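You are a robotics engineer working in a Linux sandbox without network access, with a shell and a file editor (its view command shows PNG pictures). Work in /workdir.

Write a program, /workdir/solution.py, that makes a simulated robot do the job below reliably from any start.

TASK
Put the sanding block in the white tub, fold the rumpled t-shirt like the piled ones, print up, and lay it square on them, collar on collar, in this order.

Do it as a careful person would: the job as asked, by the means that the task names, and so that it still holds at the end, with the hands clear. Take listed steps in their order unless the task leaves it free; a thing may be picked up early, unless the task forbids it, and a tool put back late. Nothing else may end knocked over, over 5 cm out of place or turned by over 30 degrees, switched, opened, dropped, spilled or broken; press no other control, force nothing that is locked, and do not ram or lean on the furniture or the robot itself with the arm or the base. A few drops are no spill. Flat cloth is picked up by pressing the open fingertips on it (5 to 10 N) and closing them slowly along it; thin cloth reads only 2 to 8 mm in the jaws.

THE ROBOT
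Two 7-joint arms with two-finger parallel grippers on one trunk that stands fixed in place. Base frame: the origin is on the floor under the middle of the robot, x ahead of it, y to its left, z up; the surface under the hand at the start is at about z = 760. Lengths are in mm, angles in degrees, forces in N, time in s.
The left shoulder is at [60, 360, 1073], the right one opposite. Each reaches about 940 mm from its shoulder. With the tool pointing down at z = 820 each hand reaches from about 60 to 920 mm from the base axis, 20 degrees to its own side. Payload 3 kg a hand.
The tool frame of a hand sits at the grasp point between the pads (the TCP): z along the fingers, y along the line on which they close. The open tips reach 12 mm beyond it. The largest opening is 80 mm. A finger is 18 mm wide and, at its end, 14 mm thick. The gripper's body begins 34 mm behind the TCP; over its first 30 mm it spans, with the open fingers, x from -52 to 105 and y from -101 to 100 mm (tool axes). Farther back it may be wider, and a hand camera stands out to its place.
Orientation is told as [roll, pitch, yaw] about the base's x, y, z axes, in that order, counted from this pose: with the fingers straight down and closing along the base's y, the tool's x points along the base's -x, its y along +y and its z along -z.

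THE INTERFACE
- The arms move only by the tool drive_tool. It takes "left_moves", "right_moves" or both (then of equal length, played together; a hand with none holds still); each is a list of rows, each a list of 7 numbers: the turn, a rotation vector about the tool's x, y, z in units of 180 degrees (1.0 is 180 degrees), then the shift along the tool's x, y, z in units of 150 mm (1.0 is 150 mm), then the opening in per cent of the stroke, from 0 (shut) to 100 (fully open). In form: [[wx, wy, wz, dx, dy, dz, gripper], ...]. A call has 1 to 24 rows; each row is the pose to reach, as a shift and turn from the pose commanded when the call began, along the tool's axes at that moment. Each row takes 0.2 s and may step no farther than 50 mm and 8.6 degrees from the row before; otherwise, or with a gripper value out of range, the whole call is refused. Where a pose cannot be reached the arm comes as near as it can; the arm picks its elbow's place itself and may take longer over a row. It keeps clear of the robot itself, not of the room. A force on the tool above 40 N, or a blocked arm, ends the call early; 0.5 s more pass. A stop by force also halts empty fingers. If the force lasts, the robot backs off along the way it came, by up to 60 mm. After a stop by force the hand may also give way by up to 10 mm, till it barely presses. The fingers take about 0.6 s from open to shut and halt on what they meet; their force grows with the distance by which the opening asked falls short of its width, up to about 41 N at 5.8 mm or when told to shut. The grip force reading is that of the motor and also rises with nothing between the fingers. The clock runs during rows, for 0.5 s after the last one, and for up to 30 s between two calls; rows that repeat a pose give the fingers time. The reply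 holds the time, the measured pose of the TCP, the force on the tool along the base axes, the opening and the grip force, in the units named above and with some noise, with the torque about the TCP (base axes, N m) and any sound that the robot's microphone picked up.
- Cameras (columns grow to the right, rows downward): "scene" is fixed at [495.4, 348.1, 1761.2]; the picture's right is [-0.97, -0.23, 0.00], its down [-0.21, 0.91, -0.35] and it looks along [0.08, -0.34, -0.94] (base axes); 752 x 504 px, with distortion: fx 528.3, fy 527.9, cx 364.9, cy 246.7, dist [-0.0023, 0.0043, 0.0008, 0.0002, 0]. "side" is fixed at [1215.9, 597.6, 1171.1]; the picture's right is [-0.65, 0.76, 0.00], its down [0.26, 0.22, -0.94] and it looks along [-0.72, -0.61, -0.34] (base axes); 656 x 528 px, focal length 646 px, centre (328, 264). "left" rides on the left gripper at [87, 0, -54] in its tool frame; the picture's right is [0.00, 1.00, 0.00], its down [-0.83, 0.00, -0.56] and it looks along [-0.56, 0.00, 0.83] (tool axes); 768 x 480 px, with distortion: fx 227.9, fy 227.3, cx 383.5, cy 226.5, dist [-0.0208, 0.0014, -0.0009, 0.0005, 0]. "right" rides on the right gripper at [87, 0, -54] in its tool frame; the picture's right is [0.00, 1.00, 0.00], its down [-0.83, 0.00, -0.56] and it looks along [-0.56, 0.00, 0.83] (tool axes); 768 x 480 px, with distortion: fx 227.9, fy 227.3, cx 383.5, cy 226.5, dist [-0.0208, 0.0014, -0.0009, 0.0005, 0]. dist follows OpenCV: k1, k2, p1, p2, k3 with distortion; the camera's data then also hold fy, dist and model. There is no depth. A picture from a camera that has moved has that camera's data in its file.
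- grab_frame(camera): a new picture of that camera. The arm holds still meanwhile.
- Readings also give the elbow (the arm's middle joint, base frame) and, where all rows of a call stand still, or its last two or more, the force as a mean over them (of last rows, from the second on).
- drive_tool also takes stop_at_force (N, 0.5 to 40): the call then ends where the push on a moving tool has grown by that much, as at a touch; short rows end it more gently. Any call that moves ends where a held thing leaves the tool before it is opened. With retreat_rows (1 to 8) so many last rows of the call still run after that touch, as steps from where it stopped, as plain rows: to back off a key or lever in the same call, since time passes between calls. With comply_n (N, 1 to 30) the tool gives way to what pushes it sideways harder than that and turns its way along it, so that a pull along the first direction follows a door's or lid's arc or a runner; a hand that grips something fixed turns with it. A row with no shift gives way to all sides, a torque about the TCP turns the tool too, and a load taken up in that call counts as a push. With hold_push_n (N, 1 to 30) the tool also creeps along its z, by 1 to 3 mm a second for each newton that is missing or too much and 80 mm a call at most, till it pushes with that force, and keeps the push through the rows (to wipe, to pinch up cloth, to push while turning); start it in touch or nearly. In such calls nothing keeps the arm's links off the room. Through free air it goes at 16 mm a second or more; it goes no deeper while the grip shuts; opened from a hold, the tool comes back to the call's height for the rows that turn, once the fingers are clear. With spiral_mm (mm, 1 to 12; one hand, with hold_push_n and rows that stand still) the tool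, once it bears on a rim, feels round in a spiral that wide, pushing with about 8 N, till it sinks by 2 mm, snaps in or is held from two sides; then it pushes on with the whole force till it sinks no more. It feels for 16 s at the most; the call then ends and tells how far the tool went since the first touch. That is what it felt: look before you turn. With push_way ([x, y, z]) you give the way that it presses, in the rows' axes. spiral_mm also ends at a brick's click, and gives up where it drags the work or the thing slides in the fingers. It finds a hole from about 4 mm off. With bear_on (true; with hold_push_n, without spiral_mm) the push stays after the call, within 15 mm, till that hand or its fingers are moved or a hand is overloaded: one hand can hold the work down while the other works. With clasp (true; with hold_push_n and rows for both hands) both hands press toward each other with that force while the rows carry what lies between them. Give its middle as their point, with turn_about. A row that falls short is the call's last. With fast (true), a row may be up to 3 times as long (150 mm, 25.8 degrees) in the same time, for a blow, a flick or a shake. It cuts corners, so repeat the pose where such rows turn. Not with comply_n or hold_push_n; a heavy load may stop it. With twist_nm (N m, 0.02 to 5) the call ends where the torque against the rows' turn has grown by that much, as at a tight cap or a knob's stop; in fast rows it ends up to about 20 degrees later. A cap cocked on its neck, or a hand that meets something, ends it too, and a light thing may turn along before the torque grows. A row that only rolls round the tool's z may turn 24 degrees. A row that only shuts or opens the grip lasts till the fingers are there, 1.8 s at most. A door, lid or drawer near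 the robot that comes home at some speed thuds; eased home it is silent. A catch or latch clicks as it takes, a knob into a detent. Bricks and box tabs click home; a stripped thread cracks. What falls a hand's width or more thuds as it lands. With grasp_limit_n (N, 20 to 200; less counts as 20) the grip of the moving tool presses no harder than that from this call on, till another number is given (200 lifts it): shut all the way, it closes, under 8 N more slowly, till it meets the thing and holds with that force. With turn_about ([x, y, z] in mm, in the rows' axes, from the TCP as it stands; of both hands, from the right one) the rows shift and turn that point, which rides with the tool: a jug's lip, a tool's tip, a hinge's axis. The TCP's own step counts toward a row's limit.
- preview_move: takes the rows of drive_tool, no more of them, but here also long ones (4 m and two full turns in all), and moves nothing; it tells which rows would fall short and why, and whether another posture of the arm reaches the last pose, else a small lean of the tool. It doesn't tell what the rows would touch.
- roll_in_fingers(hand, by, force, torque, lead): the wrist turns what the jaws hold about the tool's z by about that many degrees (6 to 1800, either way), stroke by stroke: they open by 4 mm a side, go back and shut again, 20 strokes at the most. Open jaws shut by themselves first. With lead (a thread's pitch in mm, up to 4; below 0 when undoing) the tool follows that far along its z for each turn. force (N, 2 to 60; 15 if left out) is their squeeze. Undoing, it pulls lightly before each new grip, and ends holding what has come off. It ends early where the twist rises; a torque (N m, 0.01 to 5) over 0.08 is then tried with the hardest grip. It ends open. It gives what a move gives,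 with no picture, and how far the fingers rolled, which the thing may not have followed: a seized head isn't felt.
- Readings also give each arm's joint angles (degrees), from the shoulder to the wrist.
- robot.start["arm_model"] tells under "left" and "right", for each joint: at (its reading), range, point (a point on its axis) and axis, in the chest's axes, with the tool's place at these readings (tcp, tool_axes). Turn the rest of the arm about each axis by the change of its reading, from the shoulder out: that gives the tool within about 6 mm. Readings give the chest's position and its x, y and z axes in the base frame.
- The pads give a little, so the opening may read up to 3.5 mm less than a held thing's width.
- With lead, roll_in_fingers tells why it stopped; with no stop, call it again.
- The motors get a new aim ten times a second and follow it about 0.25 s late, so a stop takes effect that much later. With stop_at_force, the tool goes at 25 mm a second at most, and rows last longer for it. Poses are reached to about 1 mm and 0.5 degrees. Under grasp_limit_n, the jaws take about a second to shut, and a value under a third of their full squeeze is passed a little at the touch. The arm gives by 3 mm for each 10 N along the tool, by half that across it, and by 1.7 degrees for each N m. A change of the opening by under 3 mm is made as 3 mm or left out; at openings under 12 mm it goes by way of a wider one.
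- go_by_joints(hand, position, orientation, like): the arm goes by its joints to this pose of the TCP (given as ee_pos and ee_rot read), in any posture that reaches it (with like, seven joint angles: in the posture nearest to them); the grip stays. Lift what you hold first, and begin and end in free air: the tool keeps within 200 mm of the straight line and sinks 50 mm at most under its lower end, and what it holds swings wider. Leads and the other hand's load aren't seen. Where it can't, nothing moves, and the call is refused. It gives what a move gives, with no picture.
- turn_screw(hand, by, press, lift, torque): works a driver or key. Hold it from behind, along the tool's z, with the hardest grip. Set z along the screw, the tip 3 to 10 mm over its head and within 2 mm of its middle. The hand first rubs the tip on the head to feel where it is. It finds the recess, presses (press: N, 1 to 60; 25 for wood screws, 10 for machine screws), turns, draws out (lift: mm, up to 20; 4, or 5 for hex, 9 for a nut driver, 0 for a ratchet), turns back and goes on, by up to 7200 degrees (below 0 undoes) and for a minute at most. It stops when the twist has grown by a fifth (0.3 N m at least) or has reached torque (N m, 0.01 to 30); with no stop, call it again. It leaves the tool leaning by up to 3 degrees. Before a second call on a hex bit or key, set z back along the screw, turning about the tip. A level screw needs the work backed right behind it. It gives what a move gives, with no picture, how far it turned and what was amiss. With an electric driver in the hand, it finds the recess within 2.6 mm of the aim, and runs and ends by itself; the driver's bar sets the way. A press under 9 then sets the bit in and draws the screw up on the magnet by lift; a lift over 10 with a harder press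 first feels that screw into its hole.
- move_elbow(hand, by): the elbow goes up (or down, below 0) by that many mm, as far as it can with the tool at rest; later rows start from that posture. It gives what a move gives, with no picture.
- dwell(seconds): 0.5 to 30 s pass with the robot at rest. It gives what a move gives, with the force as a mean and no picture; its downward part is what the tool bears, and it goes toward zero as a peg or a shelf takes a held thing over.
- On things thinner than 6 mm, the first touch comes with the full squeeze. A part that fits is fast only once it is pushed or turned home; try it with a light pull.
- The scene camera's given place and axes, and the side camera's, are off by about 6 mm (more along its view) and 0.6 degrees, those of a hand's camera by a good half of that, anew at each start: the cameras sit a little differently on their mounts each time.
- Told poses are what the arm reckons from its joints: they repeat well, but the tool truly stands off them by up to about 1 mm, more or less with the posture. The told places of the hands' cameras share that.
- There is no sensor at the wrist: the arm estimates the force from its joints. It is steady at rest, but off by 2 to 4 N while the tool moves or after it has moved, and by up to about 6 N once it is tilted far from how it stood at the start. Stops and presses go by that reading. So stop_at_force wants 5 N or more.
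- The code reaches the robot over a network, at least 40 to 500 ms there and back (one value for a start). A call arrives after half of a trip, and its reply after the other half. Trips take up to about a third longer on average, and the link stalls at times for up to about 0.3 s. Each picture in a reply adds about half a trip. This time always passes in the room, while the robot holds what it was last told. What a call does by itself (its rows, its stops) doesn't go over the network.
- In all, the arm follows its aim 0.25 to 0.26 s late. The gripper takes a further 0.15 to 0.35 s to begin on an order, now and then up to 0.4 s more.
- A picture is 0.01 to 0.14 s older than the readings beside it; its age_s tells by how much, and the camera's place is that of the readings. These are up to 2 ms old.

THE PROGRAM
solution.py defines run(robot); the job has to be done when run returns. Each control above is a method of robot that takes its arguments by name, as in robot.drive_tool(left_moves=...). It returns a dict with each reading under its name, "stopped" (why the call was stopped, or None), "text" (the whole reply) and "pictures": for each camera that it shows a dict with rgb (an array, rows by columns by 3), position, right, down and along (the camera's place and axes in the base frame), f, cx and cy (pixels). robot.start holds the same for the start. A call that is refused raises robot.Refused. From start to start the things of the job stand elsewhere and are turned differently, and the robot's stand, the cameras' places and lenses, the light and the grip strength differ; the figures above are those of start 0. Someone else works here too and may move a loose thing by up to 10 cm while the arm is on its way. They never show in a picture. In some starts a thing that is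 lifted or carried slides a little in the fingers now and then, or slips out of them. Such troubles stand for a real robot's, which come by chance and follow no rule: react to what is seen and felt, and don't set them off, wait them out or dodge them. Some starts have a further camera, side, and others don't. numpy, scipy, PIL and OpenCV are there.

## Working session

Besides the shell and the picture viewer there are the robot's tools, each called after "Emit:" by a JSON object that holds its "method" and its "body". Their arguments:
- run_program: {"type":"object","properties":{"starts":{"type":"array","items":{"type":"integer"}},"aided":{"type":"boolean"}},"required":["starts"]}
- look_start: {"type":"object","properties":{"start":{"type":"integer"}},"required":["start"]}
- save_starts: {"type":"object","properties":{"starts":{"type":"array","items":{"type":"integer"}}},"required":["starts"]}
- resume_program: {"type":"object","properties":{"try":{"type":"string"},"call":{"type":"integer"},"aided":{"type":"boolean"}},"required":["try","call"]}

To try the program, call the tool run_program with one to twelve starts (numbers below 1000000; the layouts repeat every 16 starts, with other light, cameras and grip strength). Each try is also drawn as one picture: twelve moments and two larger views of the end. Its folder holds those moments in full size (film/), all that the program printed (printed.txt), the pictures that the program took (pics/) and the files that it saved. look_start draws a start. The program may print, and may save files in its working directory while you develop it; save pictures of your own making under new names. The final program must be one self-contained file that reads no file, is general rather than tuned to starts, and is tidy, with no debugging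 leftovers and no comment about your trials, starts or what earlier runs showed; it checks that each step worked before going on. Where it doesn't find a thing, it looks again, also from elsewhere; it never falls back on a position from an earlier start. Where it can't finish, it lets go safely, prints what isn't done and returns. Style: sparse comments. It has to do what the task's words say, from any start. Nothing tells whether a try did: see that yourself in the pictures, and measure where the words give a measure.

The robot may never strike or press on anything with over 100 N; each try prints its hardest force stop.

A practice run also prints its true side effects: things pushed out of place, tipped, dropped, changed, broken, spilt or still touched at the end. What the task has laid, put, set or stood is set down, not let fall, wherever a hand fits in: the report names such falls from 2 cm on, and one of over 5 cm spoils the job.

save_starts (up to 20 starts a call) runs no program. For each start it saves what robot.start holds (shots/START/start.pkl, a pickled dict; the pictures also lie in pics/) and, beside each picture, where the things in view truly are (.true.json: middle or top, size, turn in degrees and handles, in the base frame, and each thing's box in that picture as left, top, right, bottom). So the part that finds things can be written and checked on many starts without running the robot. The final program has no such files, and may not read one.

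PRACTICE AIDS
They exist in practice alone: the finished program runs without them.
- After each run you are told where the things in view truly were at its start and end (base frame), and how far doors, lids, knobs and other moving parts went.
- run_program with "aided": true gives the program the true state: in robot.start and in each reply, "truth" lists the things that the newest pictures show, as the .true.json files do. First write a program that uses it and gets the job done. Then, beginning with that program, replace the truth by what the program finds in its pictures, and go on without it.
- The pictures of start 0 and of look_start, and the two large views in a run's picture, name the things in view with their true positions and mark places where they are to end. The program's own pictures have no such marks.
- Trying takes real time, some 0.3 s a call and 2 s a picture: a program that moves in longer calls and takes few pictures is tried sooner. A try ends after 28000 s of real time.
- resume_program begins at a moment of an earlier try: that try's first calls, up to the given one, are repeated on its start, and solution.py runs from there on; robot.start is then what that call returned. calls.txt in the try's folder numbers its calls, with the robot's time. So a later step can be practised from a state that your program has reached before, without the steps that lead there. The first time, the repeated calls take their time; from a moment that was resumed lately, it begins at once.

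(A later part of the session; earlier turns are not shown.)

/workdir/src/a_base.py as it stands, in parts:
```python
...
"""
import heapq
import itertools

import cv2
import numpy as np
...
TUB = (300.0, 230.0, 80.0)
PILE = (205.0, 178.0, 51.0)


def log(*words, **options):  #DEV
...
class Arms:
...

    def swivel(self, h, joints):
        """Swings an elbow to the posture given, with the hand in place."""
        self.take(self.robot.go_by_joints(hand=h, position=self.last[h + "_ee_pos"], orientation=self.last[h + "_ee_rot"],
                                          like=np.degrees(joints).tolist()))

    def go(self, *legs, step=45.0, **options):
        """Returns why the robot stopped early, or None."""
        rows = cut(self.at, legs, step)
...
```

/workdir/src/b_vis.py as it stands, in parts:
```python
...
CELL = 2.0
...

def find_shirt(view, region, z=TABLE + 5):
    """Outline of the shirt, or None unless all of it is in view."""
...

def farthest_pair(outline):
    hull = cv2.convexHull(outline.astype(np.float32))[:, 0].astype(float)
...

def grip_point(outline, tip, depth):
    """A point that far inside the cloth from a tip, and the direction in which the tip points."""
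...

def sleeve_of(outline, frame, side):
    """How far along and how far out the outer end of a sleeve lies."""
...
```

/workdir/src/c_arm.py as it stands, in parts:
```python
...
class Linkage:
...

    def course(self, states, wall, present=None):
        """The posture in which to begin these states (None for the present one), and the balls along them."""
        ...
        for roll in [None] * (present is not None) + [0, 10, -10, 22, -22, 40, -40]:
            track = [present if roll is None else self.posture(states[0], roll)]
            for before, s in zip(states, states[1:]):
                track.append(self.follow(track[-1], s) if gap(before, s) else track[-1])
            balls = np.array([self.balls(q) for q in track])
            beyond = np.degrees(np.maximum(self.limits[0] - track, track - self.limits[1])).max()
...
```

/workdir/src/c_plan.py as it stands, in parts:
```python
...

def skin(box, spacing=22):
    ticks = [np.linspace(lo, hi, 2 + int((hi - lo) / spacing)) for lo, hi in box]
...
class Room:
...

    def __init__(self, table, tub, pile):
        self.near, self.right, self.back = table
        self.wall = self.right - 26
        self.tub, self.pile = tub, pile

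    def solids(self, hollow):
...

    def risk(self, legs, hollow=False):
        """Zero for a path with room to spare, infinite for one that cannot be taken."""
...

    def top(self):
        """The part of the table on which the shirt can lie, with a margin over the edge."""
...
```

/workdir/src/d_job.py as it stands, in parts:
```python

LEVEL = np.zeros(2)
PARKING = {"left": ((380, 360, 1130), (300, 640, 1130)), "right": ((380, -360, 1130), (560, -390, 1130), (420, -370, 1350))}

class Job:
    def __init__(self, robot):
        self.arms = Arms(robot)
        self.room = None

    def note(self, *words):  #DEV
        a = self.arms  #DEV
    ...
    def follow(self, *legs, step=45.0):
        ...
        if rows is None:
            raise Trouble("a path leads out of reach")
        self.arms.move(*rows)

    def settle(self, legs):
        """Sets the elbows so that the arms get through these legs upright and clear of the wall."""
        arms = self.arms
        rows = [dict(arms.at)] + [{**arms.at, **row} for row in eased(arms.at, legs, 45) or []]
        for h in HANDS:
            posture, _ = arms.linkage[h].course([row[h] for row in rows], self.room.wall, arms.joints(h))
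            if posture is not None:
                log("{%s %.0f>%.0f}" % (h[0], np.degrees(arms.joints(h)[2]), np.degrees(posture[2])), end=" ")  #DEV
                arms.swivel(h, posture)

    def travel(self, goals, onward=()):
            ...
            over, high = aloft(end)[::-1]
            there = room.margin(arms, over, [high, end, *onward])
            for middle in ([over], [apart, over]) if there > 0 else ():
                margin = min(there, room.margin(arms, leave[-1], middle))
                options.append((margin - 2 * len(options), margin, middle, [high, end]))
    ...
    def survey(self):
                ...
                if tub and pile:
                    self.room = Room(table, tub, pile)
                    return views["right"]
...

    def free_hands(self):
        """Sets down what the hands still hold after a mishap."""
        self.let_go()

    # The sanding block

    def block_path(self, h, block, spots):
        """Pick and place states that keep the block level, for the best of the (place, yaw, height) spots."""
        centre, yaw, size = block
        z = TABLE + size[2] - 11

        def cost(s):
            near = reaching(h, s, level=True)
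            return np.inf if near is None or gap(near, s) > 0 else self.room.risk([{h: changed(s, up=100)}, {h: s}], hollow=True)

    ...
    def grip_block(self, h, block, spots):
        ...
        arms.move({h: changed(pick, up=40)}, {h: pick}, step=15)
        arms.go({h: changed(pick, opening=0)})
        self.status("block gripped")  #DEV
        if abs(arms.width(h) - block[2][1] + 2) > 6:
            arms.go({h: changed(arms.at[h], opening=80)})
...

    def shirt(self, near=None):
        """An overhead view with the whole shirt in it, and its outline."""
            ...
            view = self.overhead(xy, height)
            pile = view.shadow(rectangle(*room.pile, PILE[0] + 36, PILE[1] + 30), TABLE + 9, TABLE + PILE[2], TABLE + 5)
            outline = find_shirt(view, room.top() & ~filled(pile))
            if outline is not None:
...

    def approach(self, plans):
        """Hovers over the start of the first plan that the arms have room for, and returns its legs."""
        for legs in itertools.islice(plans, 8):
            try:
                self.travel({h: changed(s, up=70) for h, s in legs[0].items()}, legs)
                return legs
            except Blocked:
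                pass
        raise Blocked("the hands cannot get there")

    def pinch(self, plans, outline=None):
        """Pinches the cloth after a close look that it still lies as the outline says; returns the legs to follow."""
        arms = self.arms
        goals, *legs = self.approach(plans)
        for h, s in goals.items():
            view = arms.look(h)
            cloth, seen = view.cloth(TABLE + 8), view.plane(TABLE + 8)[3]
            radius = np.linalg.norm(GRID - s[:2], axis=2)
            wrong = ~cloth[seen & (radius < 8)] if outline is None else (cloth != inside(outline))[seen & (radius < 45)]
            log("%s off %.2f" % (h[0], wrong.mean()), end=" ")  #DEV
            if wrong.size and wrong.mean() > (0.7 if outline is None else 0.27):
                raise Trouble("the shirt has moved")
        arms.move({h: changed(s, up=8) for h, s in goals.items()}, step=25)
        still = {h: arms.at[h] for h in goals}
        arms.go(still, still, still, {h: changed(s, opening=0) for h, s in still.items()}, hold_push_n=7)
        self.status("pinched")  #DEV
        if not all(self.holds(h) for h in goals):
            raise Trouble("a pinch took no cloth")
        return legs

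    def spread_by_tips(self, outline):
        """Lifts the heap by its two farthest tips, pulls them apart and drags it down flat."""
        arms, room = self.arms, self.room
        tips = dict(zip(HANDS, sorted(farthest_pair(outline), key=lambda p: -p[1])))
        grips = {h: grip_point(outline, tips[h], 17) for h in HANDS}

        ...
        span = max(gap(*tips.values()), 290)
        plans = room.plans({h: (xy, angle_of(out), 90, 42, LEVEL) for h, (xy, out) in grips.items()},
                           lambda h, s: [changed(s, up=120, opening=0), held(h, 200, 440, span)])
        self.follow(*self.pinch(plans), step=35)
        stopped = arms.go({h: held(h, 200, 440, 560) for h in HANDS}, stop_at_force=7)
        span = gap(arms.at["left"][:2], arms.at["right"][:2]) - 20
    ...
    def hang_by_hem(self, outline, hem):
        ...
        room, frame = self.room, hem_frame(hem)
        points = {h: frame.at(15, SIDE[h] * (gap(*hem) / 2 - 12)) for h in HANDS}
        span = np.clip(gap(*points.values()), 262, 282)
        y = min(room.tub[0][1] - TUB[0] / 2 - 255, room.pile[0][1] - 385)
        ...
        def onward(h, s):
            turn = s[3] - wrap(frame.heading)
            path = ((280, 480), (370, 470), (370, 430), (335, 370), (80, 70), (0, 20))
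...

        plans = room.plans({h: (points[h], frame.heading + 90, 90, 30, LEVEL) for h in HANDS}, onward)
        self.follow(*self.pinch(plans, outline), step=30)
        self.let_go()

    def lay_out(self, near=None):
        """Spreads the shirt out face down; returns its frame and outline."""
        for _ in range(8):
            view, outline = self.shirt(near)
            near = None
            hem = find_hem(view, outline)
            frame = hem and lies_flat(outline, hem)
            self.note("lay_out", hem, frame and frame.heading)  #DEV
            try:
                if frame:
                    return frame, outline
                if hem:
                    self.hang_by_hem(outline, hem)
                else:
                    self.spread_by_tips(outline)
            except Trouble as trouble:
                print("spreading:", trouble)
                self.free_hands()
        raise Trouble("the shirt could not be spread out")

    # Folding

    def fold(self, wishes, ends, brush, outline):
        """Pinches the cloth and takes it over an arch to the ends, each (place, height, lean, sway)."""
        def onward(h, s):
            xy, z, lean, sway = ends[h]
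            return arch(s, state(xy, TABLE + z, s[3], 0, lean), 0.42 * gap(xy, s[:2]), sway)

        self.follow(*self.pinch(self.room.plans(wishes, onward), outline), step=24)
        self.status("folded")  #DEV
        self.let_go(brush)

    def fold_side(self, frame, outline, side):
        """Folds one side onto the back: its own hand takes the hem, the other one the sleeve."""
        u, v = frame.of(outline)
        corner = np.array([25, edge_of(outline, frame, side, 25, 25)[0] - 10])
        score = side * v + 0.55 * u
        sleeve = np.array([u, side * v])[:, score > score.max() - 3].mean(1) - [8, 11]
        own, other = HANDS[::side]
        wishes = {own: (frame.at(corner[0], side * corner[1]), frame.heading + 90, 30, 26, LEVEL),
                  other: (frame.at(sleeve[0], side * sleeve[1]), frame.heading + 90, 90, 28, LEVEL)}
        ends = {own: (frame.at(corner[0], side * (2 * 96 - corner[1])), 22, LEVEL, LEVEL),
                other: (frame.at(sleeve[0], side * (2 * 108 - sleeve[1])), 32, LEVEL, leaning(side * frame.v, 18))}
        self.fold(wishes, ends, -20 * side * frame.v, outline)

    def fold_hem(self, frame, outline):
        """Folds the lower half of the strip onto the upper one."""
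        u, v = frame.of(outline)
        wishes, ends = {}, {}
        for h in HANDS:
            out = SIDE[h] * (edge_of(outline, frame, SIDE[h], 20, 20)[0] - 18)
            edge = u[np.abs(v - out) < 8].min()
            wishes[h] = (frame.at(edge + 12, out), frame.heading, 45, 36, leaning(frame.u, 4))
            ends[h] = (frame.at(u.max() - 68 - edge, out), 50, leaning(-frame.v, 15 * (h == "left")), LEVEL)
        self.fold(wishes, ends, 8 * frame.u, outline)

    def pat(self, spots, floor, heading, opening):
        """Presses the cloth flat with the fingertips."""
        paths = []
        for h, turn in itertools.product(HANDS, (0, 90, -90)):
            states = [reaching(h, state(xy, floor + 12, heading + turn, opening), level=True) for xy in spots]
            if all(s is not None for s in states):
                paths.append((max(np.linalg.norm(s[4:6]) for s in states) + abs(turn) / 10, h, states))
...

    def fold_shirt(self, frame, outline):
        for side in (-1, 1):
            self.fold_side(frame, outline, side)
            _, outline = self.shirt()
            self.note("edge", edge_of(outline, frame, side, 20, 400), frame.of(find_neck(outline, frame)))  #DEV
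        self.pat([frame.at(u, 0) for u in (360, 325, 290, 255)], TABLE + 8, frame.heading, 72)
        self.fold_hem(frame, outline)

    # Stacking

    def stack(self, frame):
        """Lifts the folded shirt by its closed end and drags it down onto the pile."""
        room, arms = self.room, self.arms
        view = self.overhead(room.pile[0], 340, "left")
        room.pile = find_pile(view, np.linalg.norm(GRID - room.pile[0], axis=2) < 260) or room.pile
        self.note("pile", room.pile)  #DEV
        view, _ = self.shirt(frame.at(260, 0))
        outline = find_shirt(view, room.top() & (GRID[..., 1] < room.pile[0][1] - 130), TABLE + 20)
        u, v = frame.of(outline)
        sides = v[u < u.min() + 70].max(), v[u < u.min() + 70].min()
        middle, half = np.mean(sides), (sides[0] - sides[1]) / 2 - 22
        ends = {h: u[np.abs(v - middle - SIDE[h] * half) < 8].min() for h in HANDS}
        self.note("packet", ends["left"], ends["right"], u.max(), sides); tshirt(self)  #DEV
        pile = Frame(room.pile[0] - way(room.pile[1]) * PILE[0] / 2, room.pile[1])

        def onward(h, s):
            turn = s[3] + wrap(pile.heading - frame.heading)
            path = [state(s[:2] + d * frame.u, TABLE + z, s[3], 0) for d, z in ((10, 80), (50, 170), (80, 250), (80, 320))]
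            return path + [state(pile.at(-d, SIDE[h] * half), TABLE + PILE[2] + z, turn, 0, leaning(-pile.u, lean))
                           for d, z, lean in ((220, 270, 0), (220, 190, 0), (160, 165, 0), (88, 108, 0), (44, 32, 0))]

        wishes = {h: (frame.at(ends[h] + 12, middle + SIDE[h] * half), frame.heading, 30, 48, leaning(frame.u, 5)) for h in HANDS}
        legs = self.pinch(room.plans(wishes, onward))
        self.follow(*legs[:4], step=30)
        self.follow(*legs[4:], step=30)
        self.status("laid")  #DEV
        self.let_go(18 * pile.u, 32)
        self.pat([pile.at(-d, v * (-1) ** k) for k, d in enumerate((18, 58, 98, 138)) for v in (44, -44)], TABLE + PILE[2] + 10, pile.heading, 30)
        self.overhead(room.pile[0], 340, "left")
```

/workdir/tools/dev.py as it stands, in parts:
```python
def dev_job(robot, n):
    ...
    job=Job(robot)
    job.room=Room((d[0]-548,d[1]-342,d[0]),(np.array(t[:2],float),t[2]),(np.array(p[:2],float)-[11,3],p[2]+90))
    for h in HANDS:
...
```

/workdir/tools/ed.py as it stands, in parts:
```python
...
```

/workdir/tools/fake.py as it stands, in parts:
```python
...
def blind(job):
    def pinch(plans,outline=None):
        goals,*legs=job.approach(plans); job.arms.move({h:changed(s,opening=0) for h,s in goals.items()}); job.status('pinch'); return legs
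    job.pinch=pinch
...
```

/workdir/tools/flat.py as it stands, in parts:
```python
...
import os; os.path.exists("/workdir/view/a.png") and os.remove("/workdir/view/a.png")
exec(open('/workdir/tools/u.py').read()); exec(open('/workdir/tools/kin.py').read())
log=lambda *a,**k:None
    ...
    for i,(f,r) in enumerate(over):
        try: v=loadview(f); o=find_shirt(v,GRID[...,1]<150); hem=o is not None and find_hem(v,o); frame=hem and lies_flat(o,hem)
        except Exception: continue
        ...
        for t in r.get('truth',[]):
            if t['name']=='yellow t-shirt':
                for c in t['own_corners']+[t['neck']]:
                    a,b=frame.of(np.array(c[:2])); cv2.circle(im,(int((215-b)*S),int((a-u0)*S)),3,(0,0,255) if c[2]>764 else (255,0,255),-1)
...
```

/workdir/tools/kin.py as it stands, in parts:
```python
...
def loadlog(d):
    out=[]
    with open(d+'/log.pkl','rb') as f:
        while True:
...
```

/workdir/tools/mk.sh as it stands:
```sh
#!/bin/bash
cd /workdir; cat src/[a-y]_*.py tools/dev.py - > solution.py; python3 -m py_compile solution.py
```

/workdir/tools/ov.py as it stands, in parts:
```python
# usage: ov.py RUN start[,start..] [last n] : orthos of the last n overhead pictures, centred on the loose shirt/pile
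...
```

```bash
cd /workdir && grep -rh "left the tool" runs/*/printed.txt runs/*/dev.txt 2>/dev/null | head -2 | cut -c1-250
python3 - <<'E'
exec(open('tools/ed.py').read())
CA='src/c_arm.py'
sub(A,"import heapq\nimport itertools\n","import heapq\nimport itertools\nfrom collections import namedtuple\n")
between(A,"    def swivel(self, h, joints):","    def go(self",'''    def swivel(self, h, joints):
        """Swings an elbow toward the posture given, with the hand in place, if the robot finds a way."""
        with suppress(self.robot.Refused):
            self.take(self.robot.go_by_joints(hand=h, position=self.last[h + "_ee_pos"], orientation=self.last[h + "_ee_rot"],
                                              like=np.degrees(joints).tolist()))

''')
sub(A,"from collections import namedtuple\n","from collections import namedtuple\nfrom contextlib import suppress\n")
sub(A,"PILE = (205.0, 178.0, 51.0)\n","PILE = (205.0, 178.0, 51.0)\nLEVEL = np.zeros(2)\n")
sub(D,"LEVEL = np.zeros(2)\n","")

sub(CA,'''    def course(self, states''','''    def track(self, q, states):
        """The joints at each of these states, from those at the first."""
        track = [q]
        for before, s in zip(states, states[1:]):
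            track.append(self.follow(track[-1], s) if gap(before, s) else track[-1])
        return np.array(track)

    def course(self, states''')
sub(CA,'''            track = [present if roll is None else self.posture(states[0], roll)]
            for before, s in zip(states, states[1:]):
                track.append(self.follow(track[-1], s) if gap(before, s) else track[-1])
''','''            track = self.track(present if roll is None else self.posture(states[0], roll), states)
''')

sub(C,'''def skin(box''','''Wish = namedtuple("Wish", "xy closing slack opening lean floor", defaults=(LEVEL, TABLE))


def skin(box''')
sub(C,"# wrist\n\n\nWish","# wrist\n\nWish")
sub(C,'''    def __init__(self, table, tub, pile):
        self.near, self.right, self.back = table
        self.wall = self.right - 26
        self.tub, self.pile = tub, pile
''','''    def __init__(self, table, tub, pile, linkage):
        self.near, self.right, self.back = table
        self.wall = self.right - 26
        self.tub, self.pile, self.linkage = tub, pile, linkage
''')
between(C,"    def risk(self","    def top(self)",'''    def risk(self, h, path, hollow=False):
        """Zero for a path of one hand with room to spare, infinite for one that cannot be taken."""
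        rows = eased({h: path[0]}, [{h: s} for s in path], 45)
        if rows is None:
            return np.inf
        least = 20.0
        for row in [{h: path[0]}, *rows]:
            least = min(least, self.clearance(row[h], hollow))
            if least < 4:
                return np.inf
        return 3 * (20 - least)

    def margin(self, start, legs):
        """How far the arms can stay from each other and from the wall along the legs."""
        rows = eased(start, legs, 45)
        if rows is None:
            return -np.inf
        rows = [start] + [{**start, **row} for row in rows]
        hands = min(between_hands(row["left"], row["right"]) for row in rows)
        if hands < 0:
            return hands
        left, right = (self.linkage[h].course([row[h] for row in rows], self.wall)[1] for h in HANDS)
        apart = np.linalg.norm(left[:, :, None] - right[:, None], axis=3) - RADII - RADII[:, None]
        return min(hands, apart.min() + 20, (right[..., 1] - RADII).min() - self.wall - 4)

    def pinches(self, h, wish, onward):
        """Safe (cost, path) pairs for one hand, each starting with a pinch."""
        options = []
        for yaw, off in yaws(h, wish.closing - 90, wish.slack):
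            for extra in (0, 12, -12):
                s = state(wish.xy, wish.floor + 12, yaw, wish.opening, leaning(way(yaw), extra) + wish.lean)
                if (s := reaching(h, s, level=True)) is not None:
                    options.append((off / 3 + abs(yaw) / 30 + np.linalg.norm(s[4:6]), s))
        found = []
        for cost, s in sorted(options, key=lambda o: o[0]):
            path = [s] + onward(h, s)
            if (risk := self.risk(h, path)) < np.inf:
                found.append((cost + risk + self.risk(h, path[:1]), path))
            if len(found) == 12:
                break
        return found

    def plans(self, wishes, onward):
        """Legs that begin with the pinches wished for, best first."""
        choices = itertools.product(*(self.pinches(h, wish, onward) for h, wish in wishes.items()))
        queue = sorted((sum(c[0] for c in choice), k, len(wishes) == 1, [dict(zip(wishes, leg)) for leg in zip(*(c[1] for c in choice))])
                       for k, choice in enumerate(choices))
        while queue:
            cost, k, checked, legs = heapq.heappop(queue)
            if checked:
                yield legs
            elif (margin := self.margin(legs[0], legs)) > 3:
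                heapq.heappush(queue, (cost + 2 * max(0, 20 - margin), k, True, legs))

''')

sub(D,"room.margin(arms, over,","room.margin(over,")
sub(D,"room.margin(arms, leave[-1],","room.margin(leave[-1],")
sub(D,"Room(table, tub, pile)","Room(table, tub, pile, self.arms.linkage)")
sub('tools/dev.py',"p[2]+90))","p[2]+90),job.arms.linkage)")
sub(D,"self.room.risk([{h: changed(s, up=100)}, {h: s}], hollow=True)","self.room.risk(h, [changed(s, up=100), s], hollow=True)")
sub(D,"        self.room = None\n","        self.room = None\n        self.picked = {}\n")
sub(D,'''            raise Trouble("a path leads out of reach")
        self.arms.move(*rows)
''','''            raise Trouble("a path leads out of reach")
        if self.room and rows and "right" in rows[0]:
            right = self.arms.linkage["right"]
            track = right.track(self.arms.joints("right"), [row["right"] for row in [self.arms.at, *rows]])
            tight = [(right.balls(q)[:, 1] - RADII).min() < self.room.wall + 16 for q in track[1:]]
            if any(tight):
                log("{wall}", end=" ")  #DEV
                self.arms.move(*rows[:tight.index(True)])
                rows = rows[tight.index(True):]
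                self.settle(rows)
        self.arms.move(*rows)
''')
between(D,"    def free_hands(self):","    # The sanding block",'''    def free_hands(self):
        """After a mishap, puts back what the hands still hold and lifts them."""
        arms = self.arms
        back = {h: changed(s, opening=0) for h, s in self.picked.items() if arms.at[h][6] == 0}
        if any(self.holds(h) for h in back):
            high = {h: max(arms.at[h][2], s[2] + min(200, gap(s[:2], arms.at[h][:2]))) for h, s in back.items()}
            with suppress(Trouble):
                self.follow({h: changed(arms.at[h], z=z) for h, z in high.items()},
                            {h: changed(s, z=high[h]) for h, s in back.items()},
                            {h: changed(s, up=4 if arms.width(h) > 20 else 25) for h, s in back.items()}, step=25)
        self.let_go(opening=80 if any(arms.width(h) > 20 for h in back) else 30)

''')
sub(D,'''        arms.go({h: changed(pick, opening=0)})
''','''        arms.go({h: changed(pick, opening=0)})
        self.picked = {h: pick}
''')
between(D,"    def approach(self","    def spread_by_tips",'''    def approach(self, plans):
        """Hovers over the start of the first plan that the arms have room for, and returns its legs."""
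        for legs in itertools.islice(plans, 8):
            with suppress(Blocked):
                self.travel({h: changed(s, up=70) for h, s in legs[0].items()}, legs)
                return legs
        raise Blocked("the hands cannot get there")

    def pinch(self, wishes, onward, outline=None):
        """Pinches the cloth where a close look shows it; returns the legs to follow and how far each pinch was shifted."""
        arms = self.arms
        goals, *legs = self.approach(self.room.plans(wishes, onward))
        shifts = {h: find_shift(arms.look(h), s[:2], wishes[h].floor, outline) for h, s in goals.items()}
        self.note("shift", *shifts.values())  #DEV
        if any(shift is None for shift in shifts.values()):
            raise Trouble("the shirt has moved")
        self.picked = {h: changed(s, xy=s[:2] + shifts[h]) for h, s in goals.items()}
        empty = self.picked
        for wider in (0, 10, 20):
            arms.move({h: changed(s, up=10, opening=s[6] + wider) for h, s in empty.items()}, step=25)
            still = {h: arms.at[h] for h in empty}
            arms.go(*[still] * 3, {h: changed(s, opening=0) for h, s in still.items()}, hold_push_n=7)
            self.status("pinched")  #DEV
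            empty = {h: s for h, s in self.picked.items() if not self.holds(h)}
            if not empty:
                return legs, shifts
            arms.move({h: changed(arms.at[h], up=12) for h in empty})
        raise Trouble("a pinch took no cloth")

''')
sub(D,'''        plans = room.plans({h: (xy, angle_of(out), 90, 42, LEVEL) for h, (xy, out) in grips.items()},
                           lambda h, s: [changed(s, up=120, opening=0), held(h, 200, 440, span)])
        self.follow(*self.pinch(plans), step=35)
''','''        legs, _ = self.pinch({h: Wish(xy, angle_of(out), 90, 42) for h, (xy, out) in grips.items()},
                             lambda h, s: [changed(s, up=120, opening=0), held(h, 200, 440, span)])
        self.follow(*legs, step=35)
''')
sub(D,'''        plans = room.plans({h: (points[h], frame.heading + 90, 90, 30, LEVEL) for h in HANDS}, onward)
        self.follow(*self.pinch(plans, outline), step=30)
''','''        legs, _ = self.pinch({h: Wish(points[h], frame.heading + 90, 90, 30) for h in HANDS}, onward, outline)
        self.follow(*legs, step=30)
''')
between(D,"    def fold(self, wishes","    def pat(self",'''    def fold(self, wishes, ends, brush, outline):
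        """Pinches the cloth and takes it over an arch to the ends, each (place, height, lean, sway)."""
        def onward(h, s):
            xy, z, lean, sway = ends[h]
            return arch(s, state(xy, TABLE + z, s[3], 0, lean), 0.42 * gap(xy, s[:2]), sway)

        legs, shifts = self.pinch(wishes, onward, outline)
        self.follow(*[{h: changed(s, xy=s[:2] + shifts[h]) for h, s in leg.items()} for leg in legs], step=24)
        self.status("folded")  #DEV
        self.let_go(brush)

    def fold_side(self, frame, outline, side):
        """Folds one side onto the back, then whatever of it still lies out; returns the new outline."""
        own, other = HANDS[::side]
        hem_line, sleeve_line = edge_of(outline, frame, side, 25, 205)[[0, -1]] - [56, 48]
        for attempt in range(4):
            edge = edge_of(outline, frame, side, 25, 405)
            self.note("edge", edge, frame.of(find_neck(outline, frame)))  #DEV
            body = np.median(edge[6:10])
            u, v = sleeve_of(outline, frame, side, 0.55 if attempt == 0 else 0)
            wishes, ends = {}, {}
            if edge[0] > hem_line + 25:
                wishes[own] = Wish(frame.at(25, side * (edge[0] - 10)), frame.heading + 90, 30, 26)
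                ends[own] = (frame.at(25, side * (2 * hem_line - edge[0] + 10)), 22, LEVEL, LEVEL)
            h = other if wishes else own
            if v > sleeve_line + 45:
                wishes[h] = Wish(frame.at(u - 8, side * (v - 11)), frame.heading + 90, 90, 28)
                ends[h] = (frame.at(u - 8, side * (2 * sleeve_line - v + 11)), 32, LEVEL, leaning(side * frame.v, 18))
            elif v > body + 10 and not wishes:
                wishes[h] = Wish(frame.at(u, side * max(body + 12, v - 10)), frame.heading, 15, 36)
                ends[h] = (frame.at(u, side * (135 - v)), 38, LEVEL, LEVEL)
            if not wishes or attempt == 3:
                break
            self.fold(wishes, ends, -20 * side * frame.v, outline)
            _, outline = self.shirt()
        if edge[:-1].min() < 70 or edge.max() > 118 or edge.max() > np.median(edge) + 16:
            raise Trouble("a side did not fold straight")
        return outline

    def fold_hem(self, frame, outline):
        """Folds the lower half of the strip onto the upper one."""
        u, v = frame.of(outline)
        wishes, ends = {}, {}
        for h in HANDS:
            out = SIDE[h] * (edge_of(outline, frame, SIDE[h], 20, 20)[0] - 18)
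            edge = u[np.abs(v - out) < 8].min()
            wishes[h] = Wish(frame.at(edge + 12, out), frame.heading, 45, 36, leaning(frame.u, 4))
            ends[h] = (frame.at(u.max() - 92 - edge, out), 50, leaning(-frame.v, 15 * (h == "left")), LEVEL)
        self.fold(wishes, ends, 8 * frame.u, outline)

''')
sub(D,'''            self.fold_side(frame, outline, side)
            _, outline = self.shirt()
            self.note("edge", edge_of(outline, frame, side, 20, 400), frame.of(find_neck(outline, frame)))  #DEV
''','''            outline = self.fold_side(frame, outline, side)
''')
sub(D,'''        wishes = {h: (frame.at(ends[h] + 12, middle + SIDE[h] * half), frame.heading, 30, 48, leaning(frame.u, 5)) for h in HANDS}
        legs = self.pinch(room.plans(wishes, onward))
        self.follow(*legs[:4], step=30)
        self.follow(*legs[4:], step=30)
''','''        wishes = {h: Wish(frame.at(ends[h] + 12, middle + SIDE[h] * half), frame.heading, 30, 48, leaning(frame.u, 5)) for h in HANDS}
        legs, _ = self.pinch(wishes, onward, outline)
        self.follow(*legs, step=30)
''')
between(B,"def sleeve_of","",'''def sleeve_of(outline, frame, side, slant):
    """How far along and how far out a sleeve reaches; the slant favours its upper end."""
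    u, v = frame.of(outline)
    score = np.where(u > 200, side * v + slant * u, 0)
    return np.array([u, side * v])[:, score > score.max() - 3].mean(1)


def find_shift(view, xy, floor, outline):
    """How far the cloth around a place lies from its outline, or None if it is not there."""
    cloth, seen = view.cloth(floor + 5), view.plane(floor + 5)[3]
    near = seen & (np.linalg.norm(GRID - xy, axis=2) < (8 if outline is None else 45))
    if outline is None or not near.any():
        return None if near.any() and cloth[near].mean() < 0.3 else np.zeros(2)
    expected, (rows, columns) = inside(outline), np.nonzero(near)
    wrong, *shift = min(((cloth[near] != expected[rows - a, columns - b]).mean() + 0.006 * np.hypot(a, b), a, b)
                        for a, b in itertools.product(range(-7, 8), repeat=2))
    log("w%.2f" % wrong, end=" ")  #DEV
    return CELL * np.array(shift) if wrong < 0.2 else None
''')
s=open('tools/fake.py').read()
s=s.replace('''    def pinch(plans,outline=None):
        goals,*legs=job.approach(plans); job.arms.move({h:changed(s,opening=0) for h,s in goals.items()}); job.status('pinch'); return legs''','''    def pinch(wishes,onward,outline=None):
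        t=time.time(); goals,*legs=job.approach(job.room.plans(wishes,onward)); job.arms.move({h:changed(s,opening=0) for h,s in goals.items()}); job.status('%.1fs'%(time.time()-t)); return legs,{h:np.zeros(2) for h in goals}''')
open('tools/fake.py','w').write(s)
E
tools/mk.sh < tools/run_full.py
cat > /tmp/f.py <<'E'
exec(open('/workdir/tools/fake.py').read())
for n in (0,2,5,9,13,15):
    print('==',n)
    job=blind(dev_job(Fake(n),n)); f=Frame(np.array(HEMS[n],float),1); T=tee(f)
    note=job.note; job.note=lambda *w: None if w[0]=='edge' else note(*w)
    for side in (-1,1):
        bump=np.vstack([strip(f),[f.at(u,side*(125-abs(u-310))) for u in range(280,340)]])
        seq=iter([bump,strip(f)]); job.shirt=lambda *a:(job.overhead(f.at(200,0)) if 0 else None,next(seq))
        try: job.fold_side(f,T,side)
        except Trouble as e: print('TROUBLE',e)
    try: job.fold_hem(f,strip(f))
    except Trouble as e: print('TROUBLE',e)
E
python3 /tmp/f.py 2>&1 | grep -v folded
```

```text
block: a move was stopped: stopped in row 20 (right hand): the held thing left the tool; the commanded pose is now the measured one
<run_path>.Trouble: a move was stopped: stopped in row 4 (left hand): the held thing left the tool; the commanded pose is now the measured one
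== 0
[6] 0.4s l[413,-371,772,-14,-3,-12] w3.0 r[747,-294,772,1,0,0] w3.0
{l 35>0} [22] 0.2s r[462,-271,772,-89,0,0] w3.0
{r 14>-10} [36] 0.4s l[743,-10,772,1,0,0] w3.0 r[405,54,772,1,0,0] w3.0
[51] 0.2s l[458,-44,772,-89,0,0] w3.0
[63] 0.4s l[757,-78,772,-59,-14,-4] w3.0 r[759,-226,772,91,0,4] w3.0
== 2
[6] 0.3s l[265,-324,772,1,0,0] w3.0 r[599,-247,772,1,0,0] w3.0
{l 43>10} [22] 0.3s r[314,-224,772,76,-2,0] w3.0
{r 21>-22} [36] 0.6s l[595,37,772,31,6,-10] w3.0 r[257,101,772,1,0,0] w3.0
{r -5>22} [53] 0.4s l[310,3,772,-89,0,0] w3.0
{m20} [64] 0.8s l[609,-31,772,-89,-12,4] w3.0 r[611,-179,772,-44,0,4] w3.0
== 5
{m19} [7] 0.3s l[273,-419,772,-14,-3,-12] w3.0 r[607,-342,772,1,0,0] w3.0
[21] 0.3s r[322,-319,772,76,-16,4] w3.0
{r 36>-22} [35] 0.5s l[603,-58,772,-29,6,10] w3.0 r[265,6,772,46,0,0] w3.0
[49] 0.1s l[318,-92,772,-89,0,0] w3.0
[61] 0.9s l[617,-126,772,-44,0,4] w3.0 r[619,-274,772,91,12,4] w3.0
== 9
{l 27>0} [11] 0.5s l[373,-426,772,-209,-13,-23] w3.0 r[707,-349,772,1,0,0] w3.0
[30] 0.3s r[422,-326,772,-89,0,0] w3.0
{r 11>-10} [44] 0.4s l[703,-65,772,1,0,0] w3.0 r[365,-1,772,1,0,0] w3.0
{l 24>0} [60] 0.2s l[418,-99,772,-89,0,0] w3.0
[73] 0.7s l[717,-133,772,-59,-12,-3] w3.0 r[719,-281,772,106,-12,1] w3.0
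== 13
[6] 0.3s l[448,-319,772,1,0,0] w3.0 r[782,-242,772,1,0,0] w3.0
{l 33>0} [22] 0.2s r[497,-219,772,91,0,0] w3.0
{m14} {r 13>0} [36] 0.3s l[778,42,772,1,0,0] w3.0 r[440,106,772,1,0,0] w3.0
{r 2>10} [52] 0.2s l[493,8,772,-89,0,0] w3.0
[64] 0.4s l[792,-26,772,-44,-11,-8] w3.0 r[794,-174,772,91,0,4] w3.0
== 15
{m17} {l 4>-10} [8] 0.4s l[261,-327,772,1,0,0] w3.0 r[595,-250,772,1,0,0] w3.0
[23] 0.3s r[310,-227,772,76,-4,1] w3.0
{r 35>-22} [36] 0.5s l[591,34,772,1,0,0] w3.0 r[253,98,772,1,0,0] w3.0
{r 2>22} [52] 0.3s l[306,0,772,-89,0,0] w3.0
[64] 0.5s l[605,-34,772,-89,0,4] w3.0 r[607,-182,772,91,0,4] w3.0
```

```bash
cd /workdir && python3 - <<'E'
exec(open('tools/ed.py').read())
between(B,"def farthest_pair","def grip_point",'''def tips_of(outline, apex):
    """The two points farthest apart; with apex, the point farthest from their line and its opposite."""
    hull = cv2.convexHull(outline.astype(np.float32))[:, 0].astype(float)
    spans = np.linalg.norm(hull[:, None] - hull, axis=2)
    i, j = np.unravel_index(spans.argmax(), spans.shape)
    if apex:
        i = np.abs((hull - hull[i]) @ across(hull[j] - hull[i])).argmax()
    return hull[i], hull[spans[i].argmax()]


def middle_of(outline):
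    depth = cv2.distanceTransform(inside(outline).astype(np.uint8), cv2.DIST_L2, 3)
    return GRID[np.unravel_index(depth.argmax(), depth.shape)]


''')
open(B,'a').write('''

def print_shift(before, after, pile):
    """How far along and across, and how much turned, the print on top lies from the pile's own."""
    def print_of(view, height, turn, border):
        frame = Frame(pile[0], pile[1] + turn)
        u, v = np.meshgrid(np.arange(-50 - border, 71 + border, CELL), np.arange(-76 - border, 77 + border, CELL), indexing="ij")
        return cv2.GaussianBlur(sample(view.berries(TABLE + height), frame.at(u[..., None], v[..., None])), (0, 0), 3)

    pattern = print_of(before, PILE[2], 0, 0)
    fits = [(cv2.minMaxLoc(cv2.matchTemplate(print_of(after, PILE[2] + 24, turn, 40), pattern, cv2.TM_CCOEFF_NORMED)), turn)
            for turn in range(-18, 19, 3)]
    (_, match, _, (column, row)), turn = max(fits, key=lambda f: f[0][1])
    log("match %.2f" % match, end=" ")  #DEV
    return (CELL * row - 40, CELL * column - 40, turn) if match > 0.55 else None
''')
sub(D,'''    def spread_by_tips(self, outline):
        """Lifts the heap by its two farthest tips, pulls them apart and drags it down flat."""
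        arms, room = self.arms, self.room
        tips = dict(zip(HANDS, sorted(farthest_pair(outline), key=lambda p: -p[1])))
''','''    def drag(self, xy, floor=TABLE):
        """Lifts the shirt by one place and drags it down to the left, across the middle of the table."""
        room = self.room
        h, first = ("left", 330) if xy[1] > -60 else ("right", 170)
        path = ((first, 470), (first, 400), (540, 30))
        legs, _ = self.pinch({h: Wish(xy, 90, 90, 50, floor=floor)}, lambda h, s: [changed(s, z=TABLE + 380, opening=0)] + [
            state((room.near + 200, room.right + y), TABLE + z, s[3], 0) for y, z in path])
        self.follow(*legs, step=35)
        self.let_go()

    def spread_by_tips(self, outline, apex):
        """Lifts the heap by two of its tips, pulls them apart and drags it down flat."""
        arms, room = self.arms, self.room
        tips = dict(zip(HANDS, sorted(tips_of(outline, apex), key=lambda p: -p[1])))
''')
sub(D,'''        points = {h: frame.at(15, SIDE[h] * (gap(*hem) / 2 - 12)) for h in HANDS}
''','''        facing = 1 if abs(wrap(frame.heading)) < 100 else -1
        points = {h: frame.at(15, facing * SIDE[h] * (gap(*hem) / 2 - 12)) for h in HANDS}
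''')
sub(D,"turn = s[3] - wrap(frame.heading)","turn = s[3] - wrap(frame.heading + 90 * (1 - facing))")
between(D,"    def lay_out(self","    # Folding",'''    def lay_out(self, near=None):
        """Spreads the shirt out face down; returns its frame and outline."""
        hung = blocked = False
        tries = 0
        for _ in range(16):
            view, outline = self.shirt(near)
            near = None
            hem = find_hem(view, outline)
            frame = hem and lies_flat(outline, hem)
            face_up = hung and (view.berries(TABLE + 5) & inside(outline)).sum() * CELL ** 2 > 500
            self.note("lay_out", hem, frame and frame.heading, face_up)  #DEV
            if frame and hung and not face_up:
                return frame, outline
            try:
                if blocked:
                    self.drag(middle_of(outline))
                elif frame and face_up:
                    u, v = sleeve_of(outline, frame, -1, 0)
                    self.drag(frame.at(u, 18 - v))
                elif hem:
                    self.hang_by_hem(outline, hem)
                else:
                    self.spread_by_tips(outline, apex=tries > 0)
                hung, tries = bool(hem) and not (blocked or frame and face_up), 0 if hem or blocked else tries + 1
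                blocked = False
            except Trouble as trouble:
                print("spreading:", trouble)
                hung, blocked = False, isinstance(trouble, Blocked)
                self.free_hands()
        raise Trouble("the shirt could not be spread out")

''')
between(D,"    def fold_shirt","",'''    def fold_shirt(self, frame, outline):
        """Folds the flat shirt; returns the outline of the packet."""
        for side in (-1, 1):
            outline = self.fold_side(frame, outline, side)
        self.pat([frame.at(u, 0) for u in (360, 325, 290, 255)], TABLE + 8, frame.heading, 72)
        self.fold_hem(frame, outline)
        _, outline = self.shirt(frame.at(300, 0), TABLE + 15)
        u, _ = frame.of(outline)
        edges = np.array([edge_of(outline, frame, side, u.min() + 20, u.max() - 35) for side in (1, -1)])
        width, bulge = np.median(edges, axis=1).sum(), (edges.max(1) - np.median(edges, axis=1)).max()
        self.note("packet", u.min(), np.ptp(u), edges); tshirt(self)  #DEV
        if not (198 < np.ptp(u) < 250 and 165 < width < 214 and bulge < 16):
            raise Trouble("the folded shirt is out of shape")
        return outline

    # Stacking

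    def stack(self, frame, outline):
        """Lifts the folded shirt by its closed end, drags it down onto the pile and checks how it lies."""
        room = self.room
        above = room.pile[0]
        before = self.overhead(above, 340, "left")
        room.pile = find_pile(before, np.linalg.norm(GRID - above, axis=2) < 260) or room.pile
        self.note("pile", room.pile)  #DEV
        u, v = frame.of(outline)
        sides = v[u < u.min() + 70].max(), v[u < u.min() + 70].min()
        middle, half = np.mean(sides), (sides[0] - sides[1]) / 2 - 22
        ends = {h: u[np.abs(v - middle - SIDE[h] * half) < 8].min() for h in HANDS}
        pile = Frame(room.pile[0] + 5 * way(room.pile[1]), room.pile[1])
        last = 38 - (u.max() - np.mean([*ends.values()])) / 2

        def onward(h, s):
            turn = s[3] + wrap(pile.heading - frame.heading)
            lift = [state(s[:2] + d * frame.u, TABLE + z, s[3], 0) for d, z in ((10, 80), (50, 170), (80, 250), (80, 320))]
            return lift + [state(pile.at(-d, SIDE[h] * half), TABLE + PILE[2] + z, turn, 0)
                           for d, z in ((112, 275), (112, 195), (50, 170), (last + 45, 110), (last, 32))]

        wishes = {h: Wish(frame.at(ends[h] + 12, middle + SIDE[h] * half), frame.heading, 30, 48, leaning(frame.u, 5)) for h in HANDS}
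        legs, _ = self.pinch(wishes, onward, outline)
        self.follow(*legs[:5], step=30)
        if not all(self.holds(h) for h in HANDS):
            raise Trouble("the folded shirt slipped from a hand")
        self.stacked = True
        self.follow(*legs[5:], step=30)
        self.status("laid")  #DEV
        self.let_go(18 * pile.u, 32)
        self.pat([pile.at(u, v * (-1) ** k) for k, u in enumerate((90, 50, 10, -30)) for v in (44, -44)], TABLE + PILE[2] + 10, pile.heading, 30)

        after = self.overhead(above, 340, "left")
        shift = print_shift(before, after, room.pile)
        found = blobs(morph(after.cloth(TABLE + PILE[2] + 8), cv2.MORPH_OPEN, 6) & (np.linalg.norm(GRID - pile.origin, axis=2) < 170), 20000)
        reach = np.abs(pile.of(found[0])).max(1) if found else None
        self.note("on pile", shift, reach); tshirt(self)  #DEV
        if shift is None or reach is None or (np.abs(shift) > (24, 22, 10)).any() or (reach > (136, 116)).any():
            raise Trouble("the shirt does not lie square on the pile")

    def put_shirt(self, view):
        room = self.room
        found = blobs(view.cloth(TABLE + 20) & room.top() & (GRID[..., 1] < room.pile[0][1] - 110), 10000)
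        near = found[0].mean(0) if found else None
        for _ in range(4):
            try:
                if self.stacked:
                    self.drag(room.pile[0] - [30, 40], TABLE + PILE[2] + 8)
                    self.stacked = False
                frame, outline = self.lay_out(near)
                return self.stack(frame, self.fold_shirt(frame, outline))
            except Trouble as trouble:
                print("shirt:", trouble)
                log("TROUBLE", trouble)  #DEV
                if STOP: raise  #DEV
                self.free_hands()
                near = None
        raise Trouble("the shirt could not be folded and stacked neatly")
''')
sub(D,"        self.picked = {}\n","        self.picked = {}\n        self.stacked = False\n")
sub(D,"def shirt(self, near=None):","def shirt(self, near=None, z=TABLE + 5):")
sub(D,"TABLE + 9, TABLE + PILE[2], TABLE + 5)\n            outline = find_shirt(view, room.top() & ~filled(pile))","TABLE + 9, TABLE + PILE[2], z)\n            outline = find_shirt(view, room.top() & ~filled(pile), z)")
sub(B,"def find_shirt(view, region, z=TABLE + 5):","def find_shirt(view, region, z):")
sub('tools/flat.py',"GRID[...,1]<150)","GRID[...,1]<150,765)")
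open('tools/dev.py','a').write("\nSTOP = False\n")
open('tools/run_full.py','w').write('''
STOP = True

@guarded
def run(robot):
    job = Job(robot)
    view = job.survey()
    job.put_block(view)
    job.put_shirt(view)
    side(robot)
''')
E
tools/mk.sh < tools/run_full.py
python3 - <<'E'
exec(open('/workdir/tools/u.py').read())
log=print
for st,a,b,p in((0,149,179,((513,339),-3)),(9,141,172,((468,224),0)),(15,173,204,((354,360),-1))):
    A,Bv=[loadview('/workdir/runs/035_start%d/pics/%03d_left.png'%(st,k)) for k in(a,b)]
    p=(np.array(p[0],float),p[1]); pile=Frame(p[0]+5*way(p[1]),p[1])
    f=blobs(morph(Bv.cloth(TABLE+PILE[2]+8),cv2.MORPH_OPEN,6)&(np.linalg.norm(GRID-pile.origin,axis=2)<170),20000)
    print(print_shift(A,Bv,p),np.min(pile.of(f[0]),1),np.max(pile.of(f[0]),1),(A.berries(811)&filled(rectangle(*p,200,180))).sum()*4)
E
```

```text
match 0.99 (-12.0, 26.0, 3) [-115.5  -89.2] [110.3 118.2] 1348
match 0.98 (-24.0, 0.0, 3) [-119. -100.] [111. 118.] 1324
match 0.99 (-6.0, 10.0, 6) [-107.6  -95. ] [120.3 106.4] 1364
```

```bash
cd /workdir && cat > tools/fin.py <<'E'
# usage: fin.py RUN starts : packet, and the pile after stacking with the true pile (green) and true shirt corners (red)
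exec(open('/workdir/tools/u.py').read()); exec(open('/workdir/tools/kin.py').read())
os.path.exists("/workdir/view/a.png") and os.remove("/workdir/view/a.png")
R=[]
for run in sys.argv[1].split(','):
  for d in runs(int(run)):
    st=startno(d)
    if len(sys.argv)>2 and str(st) not in sys.argv[2].split(','): continue
    fs=[f for f in sorted(glob.glob(d+'/pics/*_left.png')) if loadpic(f)['position'][2]>1090]
    pic=loadpic(fs[-1]); x,y,yaw=LAY[st%16][2]
    c=Canvas(pic,x-160,x+160,y-140,y+140,z=830,k=1.3,grid=0)
    c.poly(rectangle(np.array([x,y],float),yaw,189,229),(0,160,0))
    if os.path.exists(d+'/log.pkl'):
        T=[t for n,kw,r in loadlog(d) for t in r.get('truth',[]) if t['name']=='yellow t-shirt']
        if T: c.dot(np.array(T[-1]['corners'])[:,:2]); c.dot(np.array(T[-1]['own_corners']+[T[-1]['neck']])[:,:2],(255,0,0))
    cv2.putText(c.im,'%s/%d'%(run,st),(5,15),0,.5,(0,0,255),1); R.append(c.im)
per=min(4,len(R)) if len(R)!=6 else 3
while len(R)%per: R.append(R[0]*0)
cv2.imwrite('/workdir/view/a.png',np.vstack([np.hstack(R[i:i+per]) for i in range(0,len(R),per)]))
E
python3 tools/fin.py 35 0,9,15; cat runs/035_start0/pics/1{49,79}_left.json | cut -c1-400
```

```text
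{"position": [482.6, 333.8, 1179.7], "right": [0.0023, 1.0, -0.0031], "down": [0.9684, -0.0015, 0.2495], "along": [0.2495, -0.0037, -0.9684], "f": 227.9, "cx": 383.5, "cy": 226.5, "fy": 227.3, "dist": [-0.0208, 0.0014, -0.0009, 0.0005, 0], "model": "radial", "age_s": 0.046}{"position": [487.6, 338.9, 1179.1], "right": [0.0015, 1.0, -0.0007], "down": [0.9693, -0.0013, 0.2461], "along": [0.2461, -0.
```

View /workdir/view/a.png

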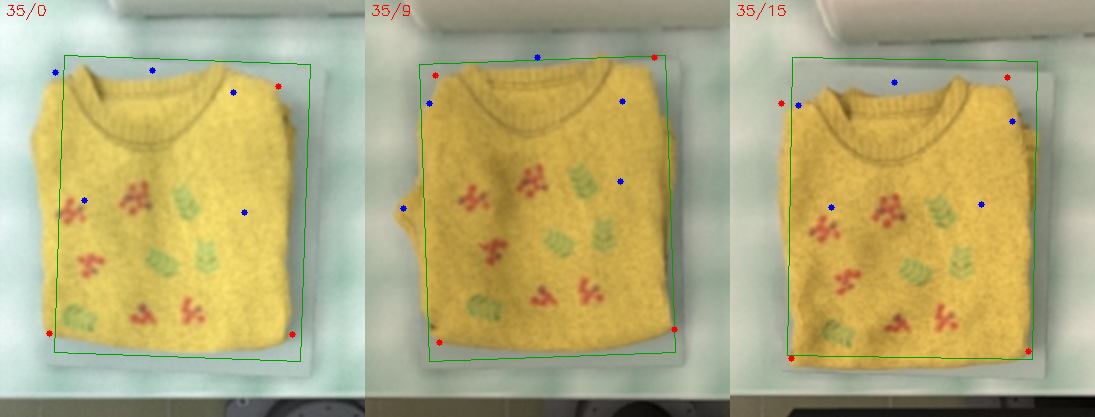

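```bash
cd /workdir && python3 - <<'E'
exec(open('tools/ed.py').read())
sub(D,"(np.abs(shift) > (24, 22, 10)).any()","(np.abs(np.add(shift, (15, 0, 0))) > (24, 24, 10)).any()")
E
tools/mk.sh < tools/run_full.py; cat > tools/dv.sh <<'E'
#!/bin/bash
# usage: dv.sh RUN [from-pattern] : condensed dev logs
cd /workdir; for d in $(ls -d runs/$(printf %03d $1)_* | sort -t t -k3 -n); do echo "== ${d##*_}"; sed -n "/${2:-flat?}/,\$p" $d/dev.txt | grep -v '^  \|folded l\|folded r\|patted None\|Traceback' | sed 's/, /,/g' | cut -c1-${3:-260}; done
E
chmod +x tools/dv.sh
```

```text
(no output)
```

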